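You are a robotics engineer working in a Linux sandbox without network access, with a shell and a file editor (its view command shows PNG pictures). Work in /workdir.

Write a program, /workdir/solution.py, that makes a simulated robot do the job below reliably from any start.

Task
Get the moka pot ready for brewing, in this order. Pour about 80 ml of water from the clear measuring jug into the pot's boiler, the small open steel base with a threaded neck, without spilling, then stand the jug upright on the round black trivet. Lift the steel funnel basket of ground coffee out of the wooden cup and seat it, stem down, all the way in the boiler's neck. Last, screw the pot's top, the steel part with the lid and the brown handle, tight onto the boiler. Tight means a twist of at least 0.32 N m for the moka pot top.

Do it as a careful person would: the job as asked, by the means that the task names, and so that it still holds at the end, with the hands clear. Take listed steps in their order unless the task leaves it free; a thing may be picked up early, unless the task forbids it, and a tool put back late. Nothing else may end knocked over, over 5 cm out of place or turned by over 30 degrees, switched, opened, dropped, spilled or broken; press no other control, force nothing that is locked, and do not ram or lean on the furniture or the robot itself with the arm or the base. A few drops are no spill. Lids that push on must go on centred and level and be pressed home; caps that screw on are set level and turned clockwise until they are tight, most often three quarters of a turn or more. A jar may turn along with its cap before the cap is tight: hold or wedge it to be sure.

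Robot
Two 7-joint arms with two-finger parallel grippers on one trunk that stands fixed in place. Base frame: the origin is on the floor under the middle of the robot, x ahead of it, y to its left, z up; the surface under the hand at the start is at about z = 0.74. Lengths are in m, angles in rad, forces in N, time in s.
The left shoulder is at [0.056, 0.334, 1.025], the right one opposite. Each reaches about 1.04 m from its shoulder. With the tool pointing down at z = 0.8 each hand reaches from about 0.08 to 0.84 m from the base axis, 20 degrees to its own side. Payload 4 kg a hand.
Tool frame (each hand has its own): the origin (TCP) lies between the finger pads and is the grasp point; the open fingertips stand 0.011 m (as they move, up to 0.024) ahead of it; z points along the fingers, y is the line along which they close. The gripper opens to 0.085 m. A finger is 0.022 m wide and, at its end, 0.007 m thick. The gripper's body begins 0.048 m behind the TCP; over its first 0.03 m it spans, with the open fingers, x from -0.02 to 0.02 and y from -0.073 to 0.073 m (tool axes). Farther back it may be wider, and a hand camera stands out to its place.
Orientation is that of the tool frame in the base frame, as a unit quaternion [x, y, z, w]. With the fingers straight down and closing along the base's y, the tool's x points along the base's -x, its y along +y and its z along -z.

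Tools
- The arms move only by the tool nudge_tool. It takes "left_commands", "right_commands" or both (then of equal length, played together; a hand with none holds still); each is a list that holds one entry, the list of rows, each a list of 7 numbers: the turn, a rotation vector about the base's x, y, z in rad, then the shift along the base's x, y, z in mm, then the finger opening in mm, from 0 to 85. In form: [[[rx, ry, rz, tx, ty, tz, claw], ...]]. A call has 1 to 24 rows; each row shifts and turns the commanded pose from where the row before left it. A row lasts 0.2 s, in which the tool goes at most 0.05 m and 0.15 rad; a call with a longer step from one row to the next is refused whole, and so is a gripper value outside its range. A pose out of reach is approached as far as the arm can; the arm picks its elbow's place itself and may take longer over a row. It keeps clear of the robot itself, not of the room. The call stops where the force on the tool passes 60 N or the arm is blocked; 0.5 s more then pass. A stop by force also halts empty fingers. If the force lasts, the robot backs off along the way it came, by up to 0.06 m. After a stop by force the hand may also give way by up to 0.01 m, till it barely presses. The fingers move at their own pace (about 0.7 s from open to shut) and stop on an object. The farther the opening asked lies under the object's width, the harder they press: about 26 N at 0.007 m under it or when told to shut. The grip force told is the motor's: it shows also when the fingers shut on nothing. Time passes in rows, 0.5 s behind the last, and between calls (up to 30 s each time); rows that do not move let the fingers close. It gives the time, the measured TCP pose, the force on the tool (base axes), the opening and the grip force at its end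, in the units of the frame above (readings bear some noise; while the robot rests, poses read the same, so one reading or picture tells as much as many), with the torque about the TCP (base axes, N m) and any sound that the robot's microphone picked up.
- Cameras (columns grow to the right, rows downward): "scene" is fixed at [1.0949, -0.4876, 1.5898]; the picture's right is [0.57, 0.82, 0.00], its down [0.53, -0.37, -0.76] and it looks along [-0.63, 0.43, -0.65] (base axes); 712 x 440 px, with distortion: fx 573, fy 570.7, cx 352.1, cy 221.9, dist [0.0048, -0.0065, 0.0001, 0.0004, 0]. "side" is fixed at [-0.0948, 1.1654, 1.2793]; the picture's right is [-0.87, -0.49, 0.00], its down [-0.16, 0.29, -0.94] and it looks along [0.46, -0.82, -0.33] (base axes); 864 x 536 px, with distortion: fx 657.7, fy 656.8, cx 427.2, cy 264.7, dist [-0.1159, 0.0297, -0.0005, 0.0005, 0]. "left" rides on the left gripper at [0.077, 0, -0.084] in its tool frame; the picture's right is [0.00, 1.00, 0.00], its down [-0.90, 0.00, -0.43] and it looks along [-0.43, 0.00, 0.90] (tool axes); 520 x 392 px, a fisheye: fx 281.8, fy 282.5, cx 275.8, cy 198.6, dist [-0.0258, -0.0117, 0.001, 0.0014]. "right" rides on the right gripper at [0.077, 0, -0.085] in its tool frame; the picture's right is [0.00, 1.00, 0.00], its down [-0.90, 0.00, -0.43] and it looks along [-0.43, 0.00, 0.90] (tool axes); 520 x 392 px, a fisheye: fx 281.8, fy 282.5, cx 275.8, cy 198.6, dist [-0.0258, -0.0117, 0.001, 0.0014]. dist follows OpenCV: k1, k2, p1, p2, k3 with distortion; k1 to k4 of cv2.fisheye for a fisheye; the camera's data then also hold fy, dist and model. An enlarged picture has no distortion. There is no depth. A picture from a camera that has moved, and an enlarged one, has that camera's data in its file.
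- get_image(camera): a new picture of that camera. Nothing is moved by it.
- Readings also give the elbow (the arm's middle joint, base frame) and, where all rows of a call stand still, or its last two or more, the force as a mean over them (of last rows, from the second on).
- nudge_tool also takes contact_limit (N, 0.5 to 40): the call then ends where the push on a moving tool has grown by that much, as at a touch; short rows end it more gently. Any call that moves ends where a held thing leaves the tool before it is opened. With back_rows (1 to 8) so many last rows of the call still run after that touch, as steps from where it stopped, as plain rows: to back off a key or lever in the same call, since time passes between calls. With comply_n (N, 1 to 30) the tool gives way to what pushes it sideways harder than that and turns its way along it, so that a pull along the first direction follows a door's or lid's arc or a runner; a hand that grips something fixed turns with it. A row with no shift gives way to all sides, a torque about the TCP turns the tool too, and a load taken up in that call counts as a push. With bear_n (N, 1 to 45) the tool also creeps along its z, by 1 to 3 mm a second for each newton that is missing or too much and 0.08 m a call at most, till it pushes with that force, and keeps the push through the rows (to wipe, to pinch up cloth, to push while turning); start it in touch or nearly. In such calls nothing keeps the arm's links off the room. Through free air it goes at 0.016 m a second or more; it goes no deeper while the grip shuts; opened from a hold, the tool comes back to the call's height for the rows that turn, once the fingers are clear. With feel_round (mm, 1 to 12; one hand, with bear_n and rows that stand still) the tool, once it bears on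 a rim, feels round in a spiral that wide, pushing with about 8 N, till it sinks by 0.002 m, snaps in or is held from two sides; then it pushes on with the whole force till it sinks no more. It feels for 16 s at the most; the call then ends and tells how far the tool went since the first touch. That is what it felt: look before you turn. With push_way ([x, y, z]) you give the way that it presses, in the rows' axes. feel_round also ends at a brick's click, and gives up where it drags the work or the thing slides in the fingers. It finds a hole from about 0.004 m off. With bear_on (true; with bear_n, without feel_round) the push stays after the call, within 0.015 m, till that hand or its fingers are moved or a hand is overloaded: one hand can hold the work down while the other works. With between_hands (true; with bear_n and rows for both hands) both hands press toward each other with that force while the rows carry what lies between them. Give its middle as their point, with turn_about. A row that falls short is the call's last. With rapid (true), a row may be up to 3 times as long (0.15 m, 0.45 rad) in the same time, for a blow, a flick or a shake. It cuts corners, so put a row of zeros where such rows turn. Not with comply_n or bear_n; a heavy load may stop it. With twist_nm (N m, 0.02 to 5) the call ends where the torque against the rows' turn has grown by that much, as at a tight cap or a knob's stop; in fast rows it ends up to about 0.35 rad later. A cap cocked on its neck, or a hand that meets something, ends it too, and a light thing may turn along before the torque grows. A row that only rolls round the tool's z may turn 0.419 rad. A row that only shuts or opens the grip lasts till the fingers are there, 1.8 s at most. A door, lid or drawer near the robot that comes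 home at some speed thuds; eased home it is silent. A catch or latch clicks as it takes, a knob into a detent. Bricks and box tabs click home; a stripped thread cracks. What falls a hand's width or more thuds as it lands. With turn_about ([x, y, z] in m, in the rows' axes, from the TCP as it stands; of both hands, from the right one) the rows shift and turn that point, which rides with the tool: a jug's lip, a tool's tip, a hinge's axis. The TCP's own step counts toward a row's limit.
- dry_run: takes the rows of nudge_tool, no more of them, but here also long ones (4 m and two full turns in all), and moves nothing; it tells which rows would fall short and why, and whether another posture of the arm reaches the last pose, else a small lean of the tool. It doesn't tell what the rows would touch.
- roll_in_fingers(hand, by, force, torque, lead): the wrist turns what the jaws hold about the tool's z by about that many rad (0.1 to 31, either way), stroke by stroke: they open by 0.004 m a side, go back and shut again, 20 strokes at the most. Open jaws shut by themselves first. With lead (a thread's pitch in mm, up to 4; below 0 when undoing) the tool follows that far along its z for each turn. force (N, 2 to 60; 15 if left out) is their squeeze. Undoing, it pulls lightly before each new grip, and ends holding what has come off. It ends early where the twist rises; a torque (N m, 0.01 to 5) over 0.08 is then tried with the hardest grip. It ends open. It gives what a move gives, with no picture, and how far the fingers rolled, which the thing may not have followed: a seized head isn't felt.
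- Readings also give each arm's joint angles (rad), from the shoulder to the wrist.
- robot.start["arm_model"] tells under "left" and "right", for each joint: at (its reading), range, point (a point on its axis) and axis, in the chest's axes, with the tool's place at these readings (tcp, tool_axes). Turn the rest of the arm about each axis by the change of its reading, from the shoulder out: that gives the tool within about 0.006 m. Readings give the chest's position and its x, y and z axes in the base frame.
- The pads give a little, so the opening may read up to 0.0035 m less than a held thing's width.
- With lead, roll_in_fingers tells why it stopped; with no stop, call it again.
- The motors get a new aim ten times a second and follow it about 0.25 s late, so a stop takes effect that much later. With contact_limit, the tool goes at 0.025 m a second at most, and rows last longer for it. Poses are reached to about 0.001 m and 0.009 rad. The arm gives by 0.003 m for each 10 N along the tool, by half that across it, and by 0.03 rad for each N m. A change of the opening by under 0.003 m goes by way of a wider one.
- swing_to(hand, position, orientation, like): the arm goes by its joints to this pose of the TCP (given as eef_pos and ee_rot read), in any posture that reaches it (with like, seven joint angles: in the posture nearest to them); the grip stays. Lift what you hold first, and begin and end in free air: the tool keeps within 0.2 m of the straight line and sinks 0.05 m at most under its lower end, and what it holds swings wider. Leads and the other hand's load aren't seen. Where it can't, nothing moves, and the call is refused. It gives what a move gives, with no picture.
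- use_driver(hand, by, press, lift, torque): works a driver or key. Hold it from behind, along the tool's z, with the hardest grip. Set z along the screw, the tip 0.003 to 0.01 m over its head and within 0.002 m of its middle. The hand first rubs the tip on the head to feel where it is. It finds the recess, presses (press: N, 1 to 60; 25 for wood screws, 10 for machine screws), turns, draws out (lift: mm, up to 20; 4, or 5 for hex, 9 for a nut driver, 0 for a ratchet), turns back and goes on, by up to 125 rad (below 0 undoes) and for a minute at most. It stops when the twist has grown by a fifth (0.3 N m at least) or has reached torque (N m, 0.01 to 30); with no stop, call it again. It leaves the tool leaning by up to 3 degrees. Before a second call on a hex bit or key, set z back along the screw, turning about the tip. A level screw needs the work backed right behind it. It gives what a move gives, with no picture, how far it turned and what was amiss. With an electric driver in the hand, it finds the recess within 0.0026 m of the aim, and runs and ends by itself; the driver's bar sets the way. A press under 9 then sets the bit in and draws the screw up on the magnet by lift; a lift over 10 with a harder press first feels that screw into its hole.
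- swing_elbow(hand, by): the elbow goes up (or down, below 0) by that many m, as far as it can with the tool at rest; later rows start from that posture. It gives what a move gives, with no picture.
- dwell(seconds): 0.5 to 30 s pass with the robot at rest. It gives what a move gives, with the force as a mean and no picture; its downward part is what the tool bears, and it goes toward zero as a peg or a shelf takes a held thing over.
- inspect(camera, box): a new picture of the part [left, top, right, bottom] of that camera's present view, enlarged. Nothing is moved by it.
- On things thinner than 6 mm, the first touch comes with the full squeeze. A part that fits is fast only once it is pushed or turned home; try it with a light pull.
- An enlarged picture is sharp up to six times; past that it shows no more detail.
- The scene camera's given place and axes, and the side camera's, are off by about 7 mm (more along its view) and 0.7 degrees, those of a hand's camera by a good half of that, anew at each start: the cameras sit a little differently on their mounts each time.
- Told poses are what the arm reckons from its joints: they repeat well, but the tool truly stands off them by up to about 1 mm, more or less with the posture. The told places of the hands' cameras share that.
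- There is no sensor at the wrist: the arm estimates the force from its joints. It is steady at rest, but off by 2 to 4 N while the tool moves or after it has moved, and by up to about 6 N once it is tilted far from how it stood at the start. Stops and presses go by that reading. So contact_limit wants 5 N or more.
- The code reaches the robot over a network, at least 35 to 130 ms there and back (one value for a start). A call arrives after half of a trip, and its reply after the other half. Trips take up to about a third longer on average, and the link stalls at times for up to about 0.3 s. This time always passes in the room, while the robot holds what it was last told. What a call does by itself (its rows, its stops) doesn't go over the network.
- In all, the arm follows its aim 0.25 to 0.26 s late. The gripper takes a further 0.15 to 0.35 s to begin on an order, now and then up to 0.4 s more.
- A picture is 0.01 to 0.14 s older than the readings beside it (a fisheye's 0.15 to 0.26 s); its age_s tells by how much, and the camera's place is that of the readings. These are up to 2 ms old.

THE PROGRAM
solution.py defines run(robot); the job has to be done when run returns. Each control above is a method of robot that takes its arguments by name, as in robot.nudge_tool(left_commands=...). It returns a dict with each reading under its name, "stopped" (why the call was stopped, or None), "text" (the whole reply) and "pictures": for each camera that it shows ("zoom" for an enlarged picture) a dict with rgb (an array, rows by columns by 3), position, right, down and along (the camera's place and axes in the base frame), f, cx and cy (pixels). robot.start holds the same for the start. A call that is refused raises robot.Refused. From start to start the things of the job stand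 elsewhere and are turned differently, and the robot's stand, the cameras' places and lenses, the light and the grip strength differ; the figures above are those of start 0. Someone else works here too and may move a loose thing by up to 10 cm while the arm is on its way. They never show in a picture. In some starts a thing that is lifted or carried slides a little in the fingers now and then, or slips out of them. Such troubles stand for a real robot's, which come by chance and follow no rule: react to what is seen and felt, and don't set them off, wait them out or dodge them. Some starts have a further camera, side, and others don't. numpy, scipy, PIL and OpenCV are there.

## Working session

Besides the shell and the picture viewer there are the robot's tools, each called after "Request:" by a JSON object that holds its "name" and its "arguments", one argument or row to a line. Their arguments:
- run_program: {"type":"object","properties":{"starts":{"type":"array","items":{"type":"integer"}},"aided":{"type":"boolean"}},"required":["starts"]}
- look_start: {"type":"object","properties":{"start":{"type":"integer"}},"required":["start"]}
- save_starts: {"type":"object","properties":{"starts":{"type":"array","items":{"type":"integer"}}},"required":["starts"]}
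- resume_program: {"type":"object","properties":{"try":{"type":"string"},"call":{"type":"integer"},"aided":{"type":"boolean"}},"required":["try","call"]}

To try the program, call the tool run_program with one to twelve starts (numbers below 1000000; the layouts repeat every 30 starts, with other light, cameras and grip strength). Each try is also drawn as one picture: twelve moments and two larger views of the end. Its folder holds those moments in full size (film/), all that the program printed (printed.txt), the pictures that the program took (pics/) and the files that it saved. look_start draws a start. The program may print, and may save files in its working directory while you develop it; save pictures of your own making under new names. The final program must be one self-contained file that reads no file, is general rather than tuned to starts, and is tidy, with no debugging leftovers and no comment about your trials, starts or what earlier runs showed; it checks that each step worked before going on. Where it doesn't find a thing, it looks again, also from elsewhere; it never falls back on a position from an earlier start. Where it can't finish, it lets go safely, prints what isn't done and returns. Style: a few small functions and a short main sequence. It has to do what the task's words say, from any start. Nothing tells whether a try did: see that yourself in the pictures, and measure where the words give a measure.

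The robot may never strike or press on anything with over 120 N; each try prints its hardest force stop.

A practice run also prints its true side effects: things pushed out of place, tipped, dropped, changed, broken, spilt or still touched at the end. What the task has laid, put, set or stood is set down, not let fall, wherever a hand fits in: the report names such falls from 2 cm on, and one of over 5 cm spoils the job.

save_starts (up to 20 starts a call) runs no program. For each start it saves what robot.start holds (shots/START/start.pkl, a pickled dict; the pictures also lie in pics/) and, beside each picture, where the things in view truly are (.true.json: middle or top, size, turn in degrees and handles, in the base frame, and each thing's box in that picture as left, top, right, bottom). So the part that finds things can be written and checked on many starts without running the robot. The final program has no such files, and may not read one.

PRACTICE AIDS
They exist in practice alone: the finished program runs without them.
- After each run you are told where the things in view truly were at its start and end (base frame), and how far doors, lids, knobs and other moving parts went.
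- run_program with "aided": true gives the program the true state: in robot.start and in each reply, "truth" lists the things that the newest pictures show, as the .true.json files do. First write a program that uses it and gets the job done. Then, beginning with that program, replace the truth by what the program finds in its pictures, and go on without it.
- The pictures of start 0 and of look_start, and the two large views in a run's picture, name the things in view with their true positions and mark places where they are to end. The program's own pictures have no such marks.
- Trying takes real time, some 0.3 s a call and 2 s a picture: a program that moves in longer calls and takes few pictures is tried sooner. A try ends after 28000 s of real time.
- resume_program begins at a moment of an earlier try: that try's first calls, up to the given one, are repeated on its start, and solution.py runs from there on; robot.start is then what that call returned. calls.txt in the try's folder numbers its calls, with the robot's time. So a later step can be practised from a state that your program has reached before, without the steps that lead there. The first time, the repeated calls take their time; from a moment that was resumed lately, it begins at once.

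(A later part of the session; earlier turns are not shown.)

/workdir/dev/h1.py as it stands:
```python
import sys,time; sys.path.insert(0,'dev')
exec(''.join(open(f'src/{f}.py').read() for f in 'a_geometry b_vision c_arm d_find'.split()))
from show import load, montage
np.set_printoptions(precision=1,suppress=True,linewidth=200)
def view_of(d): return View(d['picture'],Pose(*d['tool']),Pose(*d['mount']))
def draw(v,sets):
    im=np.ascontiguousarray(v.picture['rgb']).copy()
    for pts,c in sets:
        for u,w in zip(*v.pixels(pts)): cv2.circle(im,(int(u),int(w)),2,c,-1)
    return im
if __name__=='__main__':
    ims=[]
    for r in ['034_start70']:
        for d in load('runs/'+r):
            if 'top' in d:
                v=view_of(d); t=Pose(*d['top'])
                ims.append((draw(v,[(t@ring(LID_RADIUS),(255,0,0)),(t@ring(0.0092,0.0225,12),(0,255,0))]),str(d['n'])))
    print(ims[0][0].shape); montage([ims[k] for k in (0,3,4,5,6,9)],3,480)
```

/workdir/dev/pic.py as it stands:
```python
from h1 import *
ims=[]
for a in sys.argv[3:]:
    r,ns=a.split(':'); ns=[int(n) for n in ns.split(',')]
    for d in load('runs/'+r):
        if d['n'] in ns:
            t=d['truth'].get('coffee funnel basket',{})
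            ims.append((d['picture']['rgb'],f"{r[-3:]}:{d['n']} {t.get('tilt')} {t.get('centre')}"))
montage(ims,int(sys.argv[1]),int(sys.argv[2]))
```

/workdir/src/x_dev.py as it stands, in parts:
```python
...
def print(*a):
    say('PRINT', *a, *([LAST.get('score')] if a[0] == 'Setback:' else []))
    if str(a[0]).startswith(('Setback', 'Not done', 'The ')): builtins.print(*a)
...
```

Request:
{"name": "resume_program", "arguments": {
  "try": "037_start305",
  "call": 46,
  "aided": true
}}

```text
start 305: the program ran to its end; ended at 102 s after 7 calls; force stops 0; side effects: spilled 3 ml or g; something was spilt; picture: runs/041_start305/film.png
truly, at the start (base frame, m): measuring jug middle [0.32, -0.549, 0.812], turned 177.0 degrees; moka boiler middle [0.428, 0.003, 0.771], turned -12.0 degrees; trivet top [0.362, 0.47, 0.754], turned -165.0 degrees; coffee funnel basket middle [0.742, 0.054, 0.8], turned -33.0 degrees; moka boiler neck top [0.425, 0.004, 0.746], turned 114.0 degrees; moka pot lid middle [0.53, -0.2, 0.836], turned to -0.0 degrees (shut 0.0, open 112.0); moka pot top middle [0.53, -0.181, 0.787], turned -90.0 degrees; jar lid middle [0.731, 0.158, 0.863], turned 8.0 degrees; steel measuring spoon middle [0.537, -0.382, 0.743], turned 75.0 degrees; coffee bean jar middle [0.731, 0.158, 0.805], turned 8.0 degrees
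truly, at the end (base frame, m): measuring jug middle [0.32, -0.549, 0.812], turned 177.0 degrees; moka boiler middle [0.428, 0.003, 0.771], turned -12.0 degrees; trivet top [0.362, 0.47, 0.754], turned -165.0 degrees; coffee funnel basket middle [0.74, 0.051, 0.8], turned -25.0 degrees; moka boiler neck top [0.425, 0.004, 0.746], turned 114.0 degrees; jar lid middle [0.731, 0.158, 0.863], turned 8.0 degrees; wooden grounds cup middle [0.737, 0.051, 0.778], turned -70.0 degrees; coffee bean jar middle [0.731, 0.158, 0.805], turned 8.0 degrees; striped tea towel middle [0.784, 0.029, 0.741], its own corners [[0.493, 0.097, 0.741], [0.64, -0.231, 0.741], [1.084, -0.028, 0.741], [0.8, 0.152, 0.741]], 92% lying open; coffee mill head middle [0.864, 0.183, 0.784], turned 130.0 degrees; mill crank middle [0.955, 0.166, 0.76], turned to -0.0 degrees (shut 0.0, open 360.0); moka pot lid middle [0.53, -0.2, 0.836], turned to -0.0 degrees (shut 0.0, open 112.0); moka pot top middle [0.53, -0.181, 0.787], turned -90.0 degrees; chocolate syrup bottle middle [1.03, -0.21, 0.809], turned -102.0 degrees; tall tumbler middle [0.71, -0.36, 0.798], turned -90.0 degrees; trivet middle [0.362, 0.47, 0.747], turned -165.0 degrees
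truly, parts that move: moka pot lid turns from 0 (shut) to 112 (open) degrees: -0 at the start, -0 to -0 on the way, -0 at the end; mill crank turns from 0 (shut) to 360 (open) degrees: -0 at the start, -0 to -0 on the way, -0 at the end
[([0.742, 0.054, 0.8], 12, -33.0), ([0.737, 0.051, 0.778], 0, -70.0)] 0.0548
[([0.742, 0.054, 0.87], 12, -33.0), ([0.737, 0.051, 0.779], 0, -70.0)]
70 [([0.74, 0.051, 0.8], 21, -25.0), ([0.737, 0.051, 0.778], 0, -70.0)]
70 [([0.74, 0.051, 0.8], 21, -25.0), ([0.737, 0.051, 0.778], 0, -70.0)]
```

```bash
cd /workdir; for d in 035_start40 036_start32 037_start304 041_start305; do echo == $d; ls runs/$d; cat runs/$d/printed.txt | cut -c1-250; done; grep -l "left the tool" runs/*/log.txt; grep -h -A2 "left the tool" runs/*/log.txt | grep -v PRINT | cut -c1-150
```

```text
== 035_start40
calls.txt
data.pkl
film
film.png
log.txt
pics
printed.txt
solution.py
The boiler holds about 80 ml of water.
Setback: the right hand does not get where it should (stopped in row 13 (right hand): the held thing left the tool; the commanded pose is now the measured one)
Setback: could not find the funnel
Setback: could not find the funnel
Setback: could not find the funnel
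Setback: could not find the funnel
Setback: could not find the funnel
Setback: could not find the funnel
Setback: could not find the funnel
Not done: putting the funnel into the boiler, seating the funnel, screwing the top on
== 036_start32
calls.txt
data.pkl
film
film.png
log.txt
pics
printed.txt
solution.py
The boiler holds about 82 ml of water.
Setback: the jug has slid far in the fingers
Setback: the right hand does not get where it should (stopped in row 8 (right hand): the held thing left the tool; the commanded pose is now the measured one)
Setback: could not find the funnel
Setback: could not find the funnel
Setback: could not find the funnel
Not done: putting the funnel into the boiler, seating the funnel, screwing the top on
== 037_start304
calls.txt
data.pkl
film
film.png
log.txt
pics
printed.txt
solution.py
Setback: the right hand does not get where it should (stopped in row 8 (right hand): the held thing left the tool; the commanded pose is now the measured one)
Setback: could not find the funnel
Setback: could not find the funnel
Setback: could not find the funnel
Not done: probe
== 041_start305
calls.txt
film
film.png
pics
printed.txt
solution.py
[([0.742, 0.054, 0.8], 12, -33.0), ([0.737, 0.051, 0.778], 0, -70.0)] 0.0548
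[([0.742, 0.054, 0.87], 12, -33.0), ([0.737, 0.051, 0.779], 0, -70.0)]
70 [([0.74, 0.051, 0.8], 21, -25.0), ([0.737, 0.051, 0.778], 0, -70.0)]
70 [([0.74, 0.051, 0.8], 21, -25.0), ([0.737, 0.051, 0.778], 0, -70.0)]
runs/028_start32/log.txt
runs/028_start40/log.txt
runs/028_start47/log.txt
runs/031_start47/log.txt
runs/031_start67/log.txt
runs/035_start32/log.txt
runs/035_start40/log.txt
runs/036_start303/log.txt
runs/036_start32/log.txt
runs/037_start304/log.txt
runs/037_start305/log.txt
[165]   ! STOPPED right nudge_tool stopped in row 8 (right hand): the held thing left the tool; the commanded pose is now the measured one
[172] fly r [0.82  0.071 0.932] strain 0.66 [ 0.3  1.   0.   1.   1.9 -0.6 -1.7] [ 0.3  1.  -0.1  1.   2.  -0.5 -1.7] t 277.2
[173] confirm r funnel True [0.92, 0.93] err [-5.9 -2.6  0.6] 0 [0.84  0.102]
--
[184]   ! STOPPED right nudge_tool stopped in row 8 (right hand): the held thing left the tool; the commanded pose is now the measured one
[184]   > ['heard: thud']
[190] fly r [0.822 0.056 0.922] strain 0.77 [ 0.2  1.2  0.   0.8  1.7 -0.9 -1.3] [ 0.2  1.2 -0.   0.9  1.7 -0.9 -1.3] t 296.7
[191] confirm r funnel True [0.85, 0.86] err [-6.5 -2.8  0.1] 0 [0.842 0.1  ]
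--
[212]   ! STOPPED right nudge_tool stopped in row 3 (right hand): the held thing left the tool; the commanded pose is now the measured one
[219] fly r [0.797 0.074 0.93 ] strain 0.56 [ 0.3  1.   0.   1.2  1.7 -0.5 -1. ] [ 0.2  1.  -0.2  1.2  1.8 -0.4 -1. ] t 328.6
[220] confirm r funnel True [0.39, 0.66] err [-13.4  -1.   -0.5] 0 [0.808 0.116]
--
[177]   ! STOPPED right nudge_tool stopped in row 23 (right hand): the held thing left the tool; the commanded pose is now the measured one
[177]   > ['heard: thud']
[183] fly r [0.731 0.013 0.931] strain 0.58 [ 0.2  0.9  0.   1.3  1.8 -0.9 -1.3] [ 0.1  0.9 -0.   1.3  1.8 -0.9 -1.2] t 284.4
[184] confirm r funnel False [0.03, 0.15] err [226.2  74.1  41. ]  [0.745 0.056]
--
[344]   ! STOPPED right nudge_tool stopped in row 9 (right hand): the held thing left the tool; the commanded pose is now the measured one
[349] fly l [0.36 0.6  1.18] strain 0.77 [ 1.   0.1  0.   1.4  0.4  1.6 -1.3] [ 1.   0.1 -0.   1.4  0.4  1.6 -1.4] t 436.9
[352] fly r [ 0.579 -0.2    0.952] strain 0.46 [ 0.3  0.5  0.   1.6 -0.   0.8  1.4] [ 0.2  0.4 -0.   1.6  0.   0.8  1.4] t 440.9
--
leg t 21.4 z 0.05 rel [  0.8   7.4 -75. ] tilt 54 w 0.0 F 17.3 stopped in row 3 (right hand): the held thing left the tool;
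--
leg t 51.6 z 0.147 rel [  -1.9   -7.4 -172.6] tilt 54 w 0.0207 F 1.9 stopped in row 7 (right hand): the held thing left the tool;
--
[206]   ! STOPPED right nudge_tool stopped in row 14 (right hand): the held thing left the tool
[212] fly r [] [ 0.29  -0.28   1.193] strain 0.71 [ 0.4 -0.4  0.   1.8  0.2  1.5 -0.4] [ 0.4 -0.4 -0.   1.8  0.1  1.5 -0.4] t 360.5
[214] confirm r jug True [0.48, 0.32, 0.83] err [ 1.7  0.8 -6. ] 50 [ 0.438 -0.274]
--
[179]   ! STOPPED right nudge_tool stopped in row 13 (right hand): the held thing left the tool
[179]   at [306.2  41.1 124.4] [ 2. -2. -3.] [0.27 0.1  0.29] 0.0
[179]   > ['heard: thud']
[185] fly r [] [ 0.29  -0.28   1.193] strain 0.71 [ 0.4 -0.4  0.   1.8  0.2  1.5 -0.4] [ 0.4 -0.4 -0.   1.8  0.1  1.5 -0.4] t 274.2
[187] fly l [] [0.29  0.26  1.193] strain 0.72 [-0.6 -0.4  0.   1.8 -0.2  1.5  0.5] [-0.5 -0.4  0.   1.8 -0.2  1.5  0.5] t 280.9
--
[214]   ! STOPPED right nudge_tool stopped in row 7 (right hand): the held thing left the tool
[214]   > ['hardest press of base, trunk or arm so far: 60 N']
[215]   > ['hardest press of base, trunk or arm so far: 60 N']
[216]   > ['hardest press of base, trunk or arm so far: 60 N']
--
[202]   ! STOPPED right nudge_tool stopped in row 8 (right hand): the held thing left the tool
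[202]   at [311.7 -17.3  98.4] [-1. -2.  2.] [ 0.14 -0.07  0.24] 0.0
[208] fly r [] [ 0.29  -0.28   1.193] strain 0.71 [ 0.4 -0.4  0.   1.8  0.2  1.5 -0.4] [ 0.4 -0.4  0.   1.8  0.2  1.5 -0.4] t 319.8
[210] fly l [] [0.29  0.26  1.193] strain 0.72 [-0.6 -0.4  0.   1.8 -0.2  1.5  0.5] [-0.5 -0.4  0.   1.8 -0.2  1.5  0.5] t 326.3
--
[44]   ! STOPPED right nudge_tool stopped in row 8 (right hand): the held thing left the tool
[44]   at [427.2  31.5  96.7] [ 1.  0. -1.] [ 0.29 -0.08  0.27] 0.0
[50] fly r [] [ 0.29  -0.28   1.193] strain 0.71 [ 0.4 -0.4  0.   1.8  0.2  1.5 -0.4] [ 0.4 -0.4  0.   1.8  0.2  1.5 -0.4] t 105.8
[52] fly l [] [0.29  0.26  1.193] strain 0.72 [-0.6 -0.4  0.   1.8 -0.2  1.5  0.5] [-0.5 -0.4  0.   1.8 -0.2  1.5  0.5] t 112.5
--
[90]   ! STOPPED right nudge_tool stopped in row 9 (right hand): the held thing left the tool
[90]   at [  20.6 -117.8  175.1] [-1. -1.  2.] [-0.01  0.19 -0.19] 0.0097
[90]   > ['heard: thud']
```

```bash
cd /workdir; sed -n '/^\[7[0-9]\]/,/^\[9[5-9]\]/p' runs/037_start305/log.txt | cut -c1-170 | head -50; cat > solution.py <<'E'
def run(robot):
    r = robot.get_image(camera='right')
    print([(t['centre'], t['tilt'], t['yaw']) for t in r['truth'] if 'funnel' in t['name'] or 'cup' in t['name']])
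E
sed -n 40,52p runs/037_start304/calls.txt
```

```text
[75] fly r [] [0.723 0.017 0.927] strain 0.45 [ 0.2  0.8  0.   1.5  1.4 -0.6 -0.9] [ 0.2  0.8 -0.1  1.6  1.4 -0.6 -0.9] t 134.6
[76] confirm r funnel True [0.45, 0.38, 0.9] err [ 3.6  2.5 -0. ] -2 [0.749 0.054]
[78] confirm r jar True [0.88] err [ 1.4 -2.8  0. ] 0 [0.732 0.155]
[80] fly r [] [0.742 0.046 0.862] strain 0.36 [ 0.3  1.   0.   1.5  1.1 -0.6 -0.7] [ 0.3  1.  -0.1  1.5  1.1 -0.5 -0.7] t 137.6
[81] sure funnel 0.9 [ 0.5  0.6 -0.3]
[85] funnel in hand 0.77 [-4.4 -0.4 16.6] [ 0.981  0.08  -0.177] tilt 1.3 true 1 err [ 1.2  0.1 -1.2]
[87] carry r [ 0.909 -0.12 ] [ 0.402 -0.13   0.884] strain 0.83 [-0.3  1.   0.   2.4  1.6 -1.4  0.3] [-0.2  1.   0.2  2.4  1.6 -1.6  0.3] t 149.8
[88] confirm r boiler False [0.32] err [0.6 5.5 0. ]  [0.427 0.004]
[90]   ! STOPPED right nudge_tool stopped in row 9 (right hand): the held thing left the tool
[90]   at [  20.6 -117.8  175.1] [-1. -1.  2.] [-0.01  0.19 -0.19] 0.0097
[90]   > ['heard: thud']
[92] confirm r boiler False [0.16] err [4.6 1.5 0. ]  [ 0.431 -0.   ]
[93] confirm r boiler False [0.1] err [124.6 -26.5   0. ]  [ 0.551 -0.028]
[94] confirm r boiler False [0.05] err [-75.4 -30.5   0. ]  [ 0.351 -0.032]
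[97] confirm r boiler False [0.31] err [0.6 1.5 0. ]  [ 0.427 -0.   ]
40 86.3 s nudge_tool
41 86.4 s inspect
42 88.6 s nudge_tool
43 90.2 s nudge_tool
44 92.6 s nudge_tool
45 93.3 s nudge_tool
46 94.3 s nudge_tool
47 96.0 s nudge_tool
48 97.6 s nudge_tool
49 99.6 s nudge_tool
50 105.8 s swing_to
51 105.9 s get_image
52 112.5 s swing_to
```

Request:
{"name": "resume_program", "arguments": {
  "try": "037_start304",
  "call": 45,
  "aided": true
}}

```text
start 304: the program ran to its end; ended at 93 s after 1 calls; force stops 0; side effects: none; picture: runs/042_start304/film.png
truly, at the start (base frame, m): measuring jug middle [0.378, -0.146, 0.812], turned 171.0 degrees; moka boiler middle [0.32, 0.078, 0.771], turned 41.0 degrees; trivet top [0.317, 0.404, 0.754], turned 149.0 degrees; coffee funnel basket middle [0.742, 0.104, 0.8], turned -33.0 degrees; moka boiler neck top [0.318, 0.076, 0.746], turned 168.0 degrees; moka pot lid middle [0.53, -0.15, 0.836], turned to -0.0 degrees (shut 0.0, open 112.0); moka pot top middle [0.53, -0.131, 0.787], turned -90.0 degrees; steel measuring spoon middle [0.537, -0.332, 0.743], turned 75.0 degrees; jar lid middle [0.731, 0.208, 0.863], turned 8.0 degrees; trivet middle [0.317, 0.404, 0.747], turned 149.0 degrees; tall tumbler middle [0.71, -0.31, 0.798], turned -90.0 degrees; coffee bean jar middle [0.731, 0.208, 0.805], turned 8.0 degrees
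truly, at the end (base frame, m): measuring jug middle [0.378, -0.146, 0.812], turned 171.0 degrees; moka boiler middle [0.32, 0.078, 0.771], turned 41.0 degrees; trivet top [0.317, 0.404, 0.754], turned 149.0 degrees; coffee funnel basket middle [0.742, 0.106, 0.792], turned -41.0 degrees; moka boiler neck top [0.318, 0.076, 0.746], turned 168.0 degrees; jar lid middle [0.731, 0.208, 0.863], turned 8.0 degrees; wooden grounds cup middle [0.737, 0.101, 0.778], turned -70.0 degrees; coffee bean jar middle [0.731, 0.208, 0.805], turned 8.0 degrees; striped tea towel middle [0.784, 0.079, 0.741], its own corners [[0.493, 0.147, 0.741], [0.64, -0.181, 0.741], [1.084, 0.022, 0.741], [0.8, 0.202, 0.741]], 92% lying open; coffee mill head middle [0.864, 0.233, 0.784], turned 130.0 degrees; mill crank middle [0.955, 0.216, 0.76], turned to -0.0 degrees (shut 0.0, open 360.0); moka pot lid middle [0.53, -0.15, 0.836], turned to -0.0 degrees (shut 0.0, open 112.0); moka pot top middle [0.53, -0.131, 0.787], turned -90.0 degrees; lid middle [1.03, -0.16, 0.873], turned -102.0 degrees; chocolate syrup bottle middle [1.03, -0.16, 0.809], turned -102.0 degrees; tall tumbler middle [0.71, -0.31, 0.798], turned -90.0 degrees
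truly, parts that move: moka pot lid turns from 0 (shut) to 112 (open) degrees: -0 at the start, -0 to -0 on the way, -0 at the end; frother switch slides from 0 (shut) to 8 (open) mm: 0 at the start, 0 to 0 on the way, 0 at the end; mill crank turns from 0 (shut) to 360 (open) degrees: -0 at the start, -0 to -0 on the way, -0 at the end
[([0.742, 0.106, 0.792], 54, -41.0), ([0.737, 0.101, 0.778], 0, -70.0)]
```

```bash
cd /workdir; sed -n 88,94p runs/037_start305/calls.txt; cat > solution.py <<'E'
def run(robot):
    robot.dwell(seconds=3)
    for c in ('right', 'scene'):
        r = robot.get_image(camera=c)
        print([(t['centre'], t['tilt'], t['yaw']) for t in r['truth'] if 'funnel' in t['name'] or 'cup' in t['name']])
E
```

```text
88 149.8 s inspect
89 149.9 s get_image
90 152.3 s nudge_tool
91 152.4 s get_image
92 152.5 s inspect
93 152.6 s inspect
94 152.7 s inspect
```

Request:
{"name": "resume_program", "arguments": {
  "try": "037_start305",
  "call": 90,
  "aided": true
}}

```text
start 305: the program ran to its end; ended at 155 s after 3 calls; force stops 0; side effects: none; picture: runs/043_start305/film.png
truly, at the start (base frame, m): measuring jug middle [0.32, -0.549, 0.812], turned 177.0 degrees; moka boiler middle [0.428, 0.003, 0.771], turned -12.0 degrees; trivet top [0.362, 0.47, 0.754], turned -165.0 degrees; coffee funnel basket middle [0.742, 0.054, 0.8], turned -33.0 degrees; moka boiler neck top [0.425, 0.004, 0.746], turned 114.0 degrees; moka pot lid middle [0.53, -0.2, 0.836], turned to -0.0 degrees (shut 0.0, open 112.0); moka pot top middle [0.53, -0.181, 0.787], turned -90.0 degrees; jar lid middle [0.731, 0.158, 0.863], turned 8.0 degrees; steel measuring spoon middle [0.537, -0.382, 0.743], turned 75.0 degrees;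 coffee bean jar middle [0.731, 0.158, 0.805], turned 8.0 degrees
truly, at the end (base frame, m): measuring jug middle [0.32, -0.549, 0.812], turned 177.0 degrees; moka boiler middle [0.389, 0.065, 0.771], turned -13.0 degrees; trivet top [0.362, 0.47, 0.754], turned -165.0 degrees; coffee funnel basket middle [0.731, 0.027, 0.793], turned -49.0 degrees; moka boiler neck top [0.386, 0.066, 0.746], turned 114.0 degrees; moka pot lid middle [0.53, -0.2, 0.836], turned to -0.0 degrees (shut 0.0, open 112.0); moka pot top middle [0.53, -0.181, 0.787], turned -90.0 degrees; steel measuring spoon middle [0.537, -0.382, 0.743], turned 75.0 degrees; wooden grounds cup middle [0.738, 0.028, 0.778], turned -61.0 degrees; tall tumbler middle [0.71, -0.36, 0.798], turned -90.0 degrees; jar lid middle [0.731, 0.158, 0.863], turned 8.0 degrees; striped tea towel middle [0.784, 0.029, 0.741], its own corners [[0.493, 0.097, 0.741], [0.64, -0.231, 0.741], [1.084, -0.028, 0.741], [0.8, 0.152, 0.741]], 92% lying open; coffee bean jar middle [0.731, 0.158, 0.805], turned 8.0 degrees; espresso cup middle [0.68, -0.47, 0.768], turned -120.0 degrees; trivet middle [0.362, 0.47, 0.747], turned -165.0 degrees
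truly, parts that move: moka pot lid turns from 0 (shut) to 112 (open) degrees: -0 at the start, -0 to -0 on the way, -0 at the end; mill crank turns from 0 (shut) to 360 (open) degrees: -0 at the start, -0 to -0 on the way, -0 at the end
[([0.731, 0.027, 0.793], 54, -49.0), ([0.738, 0.028, 0.778], 0, -61.0), ([0.68, -0.47, 0.768], 0, -120.0)]
[([0.731, 0.027, 0.793], 54, -49.0), ([0.738, 0.028, 0.778], 0, -61.0), ([0.68, -0.47, 0.768], 0, -120.0)]
```

```bash
cd /workdir; cat > solution.py <<'E'
def run(robot):
    def go(rows): return robot.nudge_tool(right_commands=[rows])
    def funnel():
        r = robot.get_image(camera='right')
        return [(t['centre'], t['tilt'], t['yaw'], t['foot_top_z']) for t in r['truth'] if 'funnel' in t['name']]
    go([[0, 0, 0, 0, 0, 11, 0]] * 5 + [[0, 0, 0, -20, 0, 0, 0]] * 10 + [[0, 0, 0, 0, 0, -11, 0]] * 6 + [[0] * 7])
    print(funnel())
    go([[0, 0, 0, 0, 0, 0, 60]] * 3)
    robot.dwell(seconds=4)
    print(funnel())
    go([[0, 0, 0, -4, -4, 10, 60]] * 6)
    print(funnel())
E
```

```text
(no output)
```

Request:
{"name": "resume_program", "arguments": {
  "try": "037_start305",
  "call": 46,
  "aided": true
}}

```text
start 305: the program ran to its end; ended at 107 s after 7 calls; force stops 0; side effects: spilled 6 ml or g; something was spilt; picture: runs/044_start305/film.png
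truly, at the start (base frame, m): measuring jug middle [0.32, -0.549, 0.812], turned 177.0 degrees; moka boiler middle [0.428, 0.003, 0.771], turned -12.0 degrees; trivet top [0.362, 0.47, 0.754], turned -165.0 degrees; coffee funnel basket middle [0.742, 0.054, 0.8], turned -33.0 degrees; moka boiler neck top [0.425, 0.004, 0.746], turned 114.0 degrees; moka pot lid middle [0.53, -0.2, 0.836], turned to -0.0 degrees (shut 0.0, open 112.0); moka pot top middle [0.53, -0.181, 0.787], turned -90.0 degrees; jar lid middle [0.731, 0.158, 0.863], turned 8.0 degrees; steel measuring spoon middle [0.537, -0.382, 0.743], turned 75.0 degrees; coffee bean jar middle [0.731, 0.158, 0.805], turned 8.0 degrees
truly, at the end (base frame, m): measuring jug middle [0.32, -0.549, 0.812], turned 177.0 degrees; moka boiler middle [0.428, 0.003, 0.771], turned -12.0 degrees; trivet top [0.362, 0.47, 0.754], turned -165.0 degrees; coffee funnel basket middle [0.558, 0.058, 0.76], turned -53.0 degrees; moka boiler neck top [0.425, 0.004, 0.746], turned 114.0 degrees; moka pot lid middle [0.53, -0.2, 0.836], turned to -0.0 degrees (shut 0.0, open 112.0); moka pot top middle [0.53, -0.181, 0.787], turned -90.0 degrees; wooden grounds cup middle [0.737, 0.051, 0.778], turned -70.0 degrees; jar lid middle [0.731, 0.158, 0.863], turned 8.0 degrees; coffee bean jar middle [0.731, 0.158, 0.805], turned 8.0 degrees; striped tea towel middle [0.784, 0.029, 0.741], its own corners [[0.493, 0.097, 0.741], [0.64, -0.231, 0.741], [1.084, -0.028, 0.741], [0.8, 0.152, 0.741]], 92% lying open; coffee mill head middle [0.864, 0.183, 0.784], turned 130.0 degrees; steel measuring spoon middle [0.537, -0.382, 0.743], turned 75.0 degrees; tall tumbler middle [0.71, -0.36, 0.798], turned -90.0 degrees; trivet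 middle [0.362, 0.47, 0.747], turned -165.0 degrees
truly, parts that move: moka pot lid turns from 0 (shut) to 112 (open) degrees: -0 at the start, -0 to -0 on the way, -0 at the end; mill crank turns from 0 (shut) to 360 (open) degrees: -0 at the start, -0 to -0 on the way, -0 at the end
[([0.542, 0.054, 0.79], 12, -33.0, [0.754, 0.826])]
[([0.558, 0.058, 0.76], 61, -53.0, [0.712, 0.808])]
[([0.558, 0.058, 0.76], 61, -53.0, [0.712, 0.808])]
```

```bash
cd /workdir; sed -n '/^\[4[6-9]\]/,/^\[75\]/p' runs/037_start305/log.txt | cut -c1-150 | grep -v "fly\|  at " | head -40; python dev/pic.py 4 400 037_start305:51,88,89,97
```

```text
[48] funnel in hand 0.79 [-1.8 -0.6 14.1] [ 0.937  0.103 -0.335] tilt 1.4 true 1 err [ 0.7 -0.3 -0.4]
[50] carry r [ 0.908 -0.12 ] [ 0.425 -0.128  0.883] strain 0.61 [-0.2  0.9  0.   2.2  1.8 -1.2 -0. ] [-0.2  0.9  0.1  2.2  1.8 -1.3  0. ] t 101.8
[51] confirm r boiler True [0.62] err [ 1.6 -0.5  0. ] 0 [0.427 0.004]
[52] funnel in hand 0.83 [-2.2 -0.7 15. ] [ 0.937  0.089 -0.337] tilt 0.8 true 0 err [ 0.5  0.3 -1.1]
[55] funnel in hand 0.85 [-2.4 -0.4 15.1] [ 0.935  0.092 -0.342] tilt 0.4 true 1 err [ 1.1  0.3 -1.9]
[58] funnel in hand 0.85 [-2.4 -0.5 15. ] [ 0.935  0.092 -0.342] tilt 0.4 true 1 err [ 0.8  0.7 -1.9]
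[60]   ! STOPPED right nudge_tool stopped in row 11 (right hand): touch
[61] PRINT Setback: cannot make out the funnel [0.6, 0.38, 0.45]
[66] carry r [0.906 0.   ] [0.742 0.045 0.908] strain 0.47 [ 0.3  0.9  0.   1.4  1.4 -0.6 -1. ] [ 0.3  0.9  0.1  1.4  1.4 -0.6 -1. ] t 119.5
```

View /tmp/m.png

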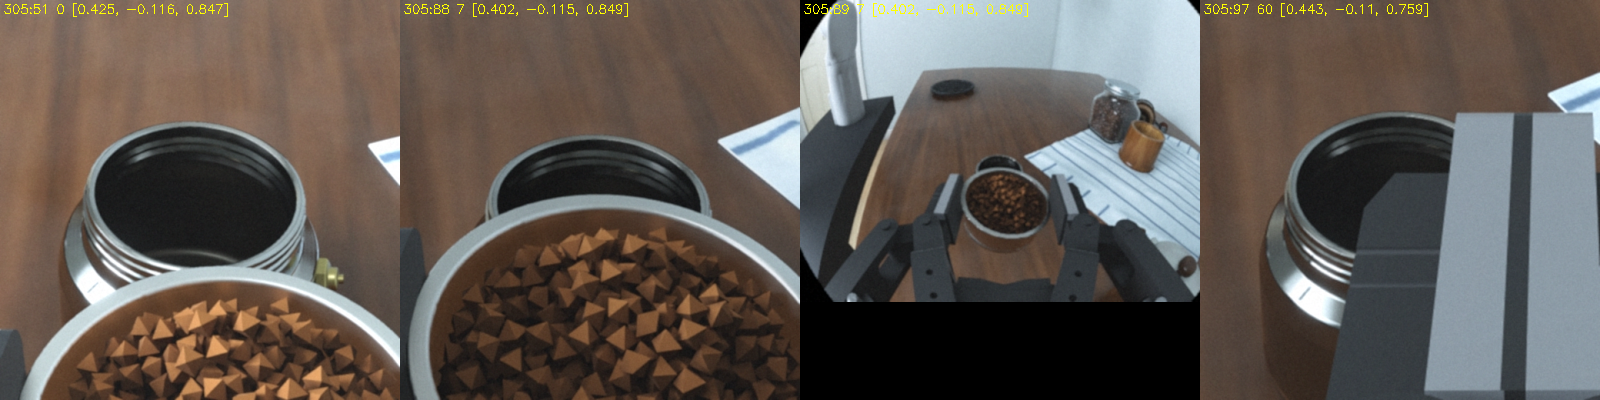

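```bash
cd /workdir; for f in runs/03[1-8]*/log.txt; do grep -H "confirm.*False" $f | grep -v "jar False" | cut -c6-130 | head -3; done; cat dev/plans2.py | head -60; cat dev/sub.py
```

```text
035_start40/log.txt:[201] confirm r funnel False [0.15, 0.17] err [ 12. -16.  40.]  [ 0.666 -0.03 ]
035_start40/log.txt:[224] confirm r funnel False [0.15, 0.19] err [ 12. -16.  40.]  [ 0.666 -0.03 ]
035_start40/log.txt:[261] confirm r funnel False [0.2, 0.28] err [ 32. -70.  40.]  [ 0.686 -0.084]
035_start47/log.txt:[5] confirm r funnel False [0.11, 0.16] err [-501. -321.   -0.]  [ 0.296 -0.264]
035_start47/log.txt:[98] confirm r jug False [0.05, -0.03, -0.01] err [-3.  60.3  0.5]  [ 0.415 -0.311]
036_start301/log.txt:[9] confirm l funnel False [0.09, 0.1] err [-97.  27.  -0.]  [0.7   0.084]
036_start301/log.txt:[99] confirm r jug False [0.04, 0.02, 0.04] err [175.9   9.3  11.1]  [ 0.306 -0.367]
036_start301/log.txt:[122] confirm r jug False [0.27, -0.06, -0.0] err [464.  175.6  14.5]  [ 0.594 -0.2  ]
036_start303/log.txt:[4] confirm r boiler False [0.41] err [ 292. -508.    0.]  [ 0.688 -0.356]
036_start303/log.txt:[5] confirm r boiler False [0.36] err [-176. -320.    0.]  [ 0.22  -0.168]
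036_start303/log.txt:[6] confirm r boiler False [0.2] err [ -4. -52.   0.]  [0.392 0.1  ]
036_start308/log.txt:[265] confirm r boiler False [0.15] err [  2.9 -10.8   2. ]  [ 0.3   -0.027]
036_start308/log.txt:[267] confirm r boiler False [0.15] err [-33.1 -10.8   2. ]  [ 0.264 -0.027]
036_start308/log.txt:[270] confirm r boiler False [0.27] err [ -9.1 -10.8   2. ]  [ 0.288 -0.027]
036_start309/log.txt:[5] confirm r jug False [0.42, 0.21, 0.22] err [ 5.4 -2.8  0.2]  [ 0.372 -0.196]
036_start309/log.txt:[10] confirm l funnel False [0.07, 0.08] err [-109.   39.   -0.]  [0.688 0.096]
036_start309/log.txt:[19] confirm r jug False [0.38, 0.17, 0.22] err [-0.6 -6.8  0.2]  [ 0.366 -0.2  ]
036_start32/log.txt:[214] confirm l funnel False [0.32, 0.37] err [-29. -21.   8.]  [0.818 0.088]
036_start32/log.txt:[217] confirm r funnel False [0.32, 0.42] err [-29. -25.   8.]  [0.818 0.084]
036_start32/log.txt:[226] confirm r funnel False [0.31, 0.41] err [-33. -23.   8.]  [0.814 0.086]
037_start304/log.txt:[56] confirm l funnel False [0.25, 0.32] err [-29. -21.   8.]  [0.718 0.088]
037_start304/log.txt:[67] confirm r funnel False [0.21, 0.3] err [-25. -23.   8.]  [0.722 0.086]
037_start304/log.txt:[80] confirm l funnel False [0.25, 0.34] err [-29. -21.   8.]  [0.718 0.088]
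037_start305/log.txt:[88] confirm r boiler False [0.32] err [0.6 5.5 0. ]  [0.427 0.004]
037_start305/log.txt:[92] confirm r boiler False [0.16] err [4.6 1.5 0. ]  [ 0.431 -0.   ]
037_start305/log.txt:[93] confirm r boiler False [0.1] err [124.6 -26.5   0. ]  [ 0.551 -0.028]
037_start307/log.txt:[76] confirm r funnel False [0.37, 0.1, 0.12] err [8.8 6.4 8. ]  [0.797 0.056]
037_start307/log.txt:[84] confirm r funnel False [0.22, 0.27] err [12.8 22.4  8. ]  [0.801 0.072]
037_start307/log.txt:[99] confirm r funnel False [0.1, 0.11] err [-178. -194.    8.]  [ 0.61  -0.144]
037_start308/log.txt:[97] confirm r funnel False [0.01, 0.08] err [330.3 256.8  41. ]  [0.746 0.158]
037_start308/log.txt:[119] confirm r funnel False [0.11, 0.13] err [142.  51.  41.]  [ 0.558 -0.048]
037_start308/log.txt:[142] confirm r funnel False [0.11, 0.12] err [138.  55.  41.]  [ 0.554 -0.044]
037_start311/log.txt:[125] confirm r funnel False [0.14, 0.14] err [ 3.6 -5.6  8. ]  [0.796 0.105]
037_start311/log.txt:[133] confirm r funnel False [0.13, 0.14] err [ 11.6 -13.6   8. ]  [0.804 0.097]
037_start311/log.txt:[146] confirm l funnel False [0.16, 0.22] err [ -2. -31.   8.]  [0.79 0.08]
038_start301/log.txt:[9] confirm l funnel False [0.09, 0.1] err [-97.  31.  -0.]  [0.7   0.088]
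038_start303/log.txt:[4] confirm r boiler False [0.41] err [ 292. -508.    0.]  [ 0.688 -0.356]
038_start303/log.txt:[5] confirm r boiler False [0.36] err [-176. -320.    0.]  [ 0.22  -0.168]
038_start303/log.txt:[6] confirm r boiler False [0.21] err [ -4. -52.   0.]  [0.392 0.1  ]
from plans import *
def gap(poses,balls,pillars):
    balls,pillars=np.array(balls),np.array(pillars)
    o=np.array([p@balls[:,:3] for p in poses])[:,:,None]-pillars[:,:3]
    b=np.maximum(norm(o[...,:2],axis=-1)-pillars[:,3],0)
    return (np.hypot(b,np.maximum(o[...,2],0))-balls[:,3:]).min()*1000
def place(arm,pose): arm.pose=pose; arm.roll=arm.roll_at(pose)
def bring(b,arm,goal):
    out=[]
    def fly(goal,floor,bow,**k):
        way=[arm.pose,*arm.route(goal,floor,bow),goal]; P=b.pillars(arm.holding)
        L=norm(np.diff([p.p for p in way],axis=0),axis=1).sum()
        out.append(f'lift {floor-min(arm.pose.p[2],goal.p[2]):.2f} bow {bow:5.2f} L {L:.2f} gap {gap([p@arm.held for p in way],BALLS[arm.holding],P):3.0f}/{gap(way,BALLS["hand"],P):3.0f} s {max(map(arm.strain,way)):.2f}')
    arm.fly=fly; b.bring(arm,goal); place(arm,goal); return out[0]
def after_turn(b):
    jug=b.places['jug']
    if pick_burden(b,jug)>0.7:
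        hand=plan_turn(b,jug); jug=b.places['jug']=hand[-1]@(jug.inverse()@hand[0]).inverse()
    return jug
if __name__=='__main__':
  what=sys.argv[1]
  for s in range(30):
    b=bench_for(s); t=time.time(); R=b.right; b.places['boiler'].p[2]=TABLE+BOILER_HEIGHT; neck=b.places['boiler'].p; line=f'{s:2d} '
    jug0=jug=after_turn(b); R.holding,R.held='jug',FROM_BEHIND.inverse(); place(R,hovering(R,jug)@FROM_BEHIND)
    az=plan_pour(b)[0]; l1=bring(b,R,R.placing(waiting(neck,az)))
    if 'trivet' not in b.places: print(s,'no trivet'); continue
    st=plan_stand(b); l2=bring(b,R,R.placing(hovering(R,st)))+f' tilt {math.degrees(hovering(R,st).tilt()):.0f}'; b.places['jug']=st; R.holding=None
    if what=='jug': line+=f'az {math.degrees(bearing(jug.R[:,0])):3.0f} {pick_burden(b,jug0):.1f} pour {math.degrees(az):3.0f} {l1} | stand {math.degrees(bearing(st.R[:,0])):3.0f} {l2}'
    else:
        R.wrist_flipped=True; f=Pose(b.places['funnel'].p,tipped(deg(27),deg(12))); g=funnel_grasp(b,f); R.holding,R.held='funnel',g.inverse()@f
        place(R,levelled(R,f.p+UP*0.07,bearing(g.R[:,2]))); faz,lo=plan_funnel(b,b.places['boiler'])
        line+=f'az {math.degrees(bearing(g.R[:,2])):3.0f}/{180-math.degrees(g.tilt()):2.0f}->{math.degrees(faz):3.0f} '+bring(b,R,lo); R.holding=None; del b.places['funnel']
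        arm,other=R,b.left
        if arm.strain(over_lid(arm,neck+UP*LID_HEIGHT))>0.88: arm,other=other,arm
        def take(a):
            top=b.places['top']; gs=[top@Pose(R=tipped(z+deg(k)))@PINCH for z in (0,math.pi) for k in (0,-20,20)]
            g=min(gs,key=lambda p:abs(a.roll_at(p)-1.8)+1.5*abs(p.R[:,0]@top.R[:,1])); a.holding,a.held='top',g.inverse()@top; place(a,g+UP*0.022)
        line+=f' | {arm.side[0]} '
        if arm.strain(over_lid(arm,b.places['top'].p))>0.88:
            take(other); other.move=other.let_go=lambda *a,**k:None; res=[]
            real=b.bring; other.fly=lambda goal,*a,**k:(res.append(a),place(other,goal)); park_top(b,other,arm); line+=f'pass {b.places["top"].p[:2].round(2)} {np.round(res[0],2)} '
        take(arm); lo=top_lookout(b,arm,b.places['boiler']); r0=arm.roll; line+=bring(b,arm,lo)+f' roll {r0:.1f}>{arm.roll:.1f}'
    print(line,f'{time.time()-t:.0f}s')
def sub(path, *pairs):
    s=open(path).read()
    for a,b in pairs:
        assert a in s, (path, a)
        s=s.replace(a,b)
    open(path,'w').write(s)
def between(path, a, b):
    s=open(path).read(); i=s.index(a); return s[i:s.index(b,i)]
```

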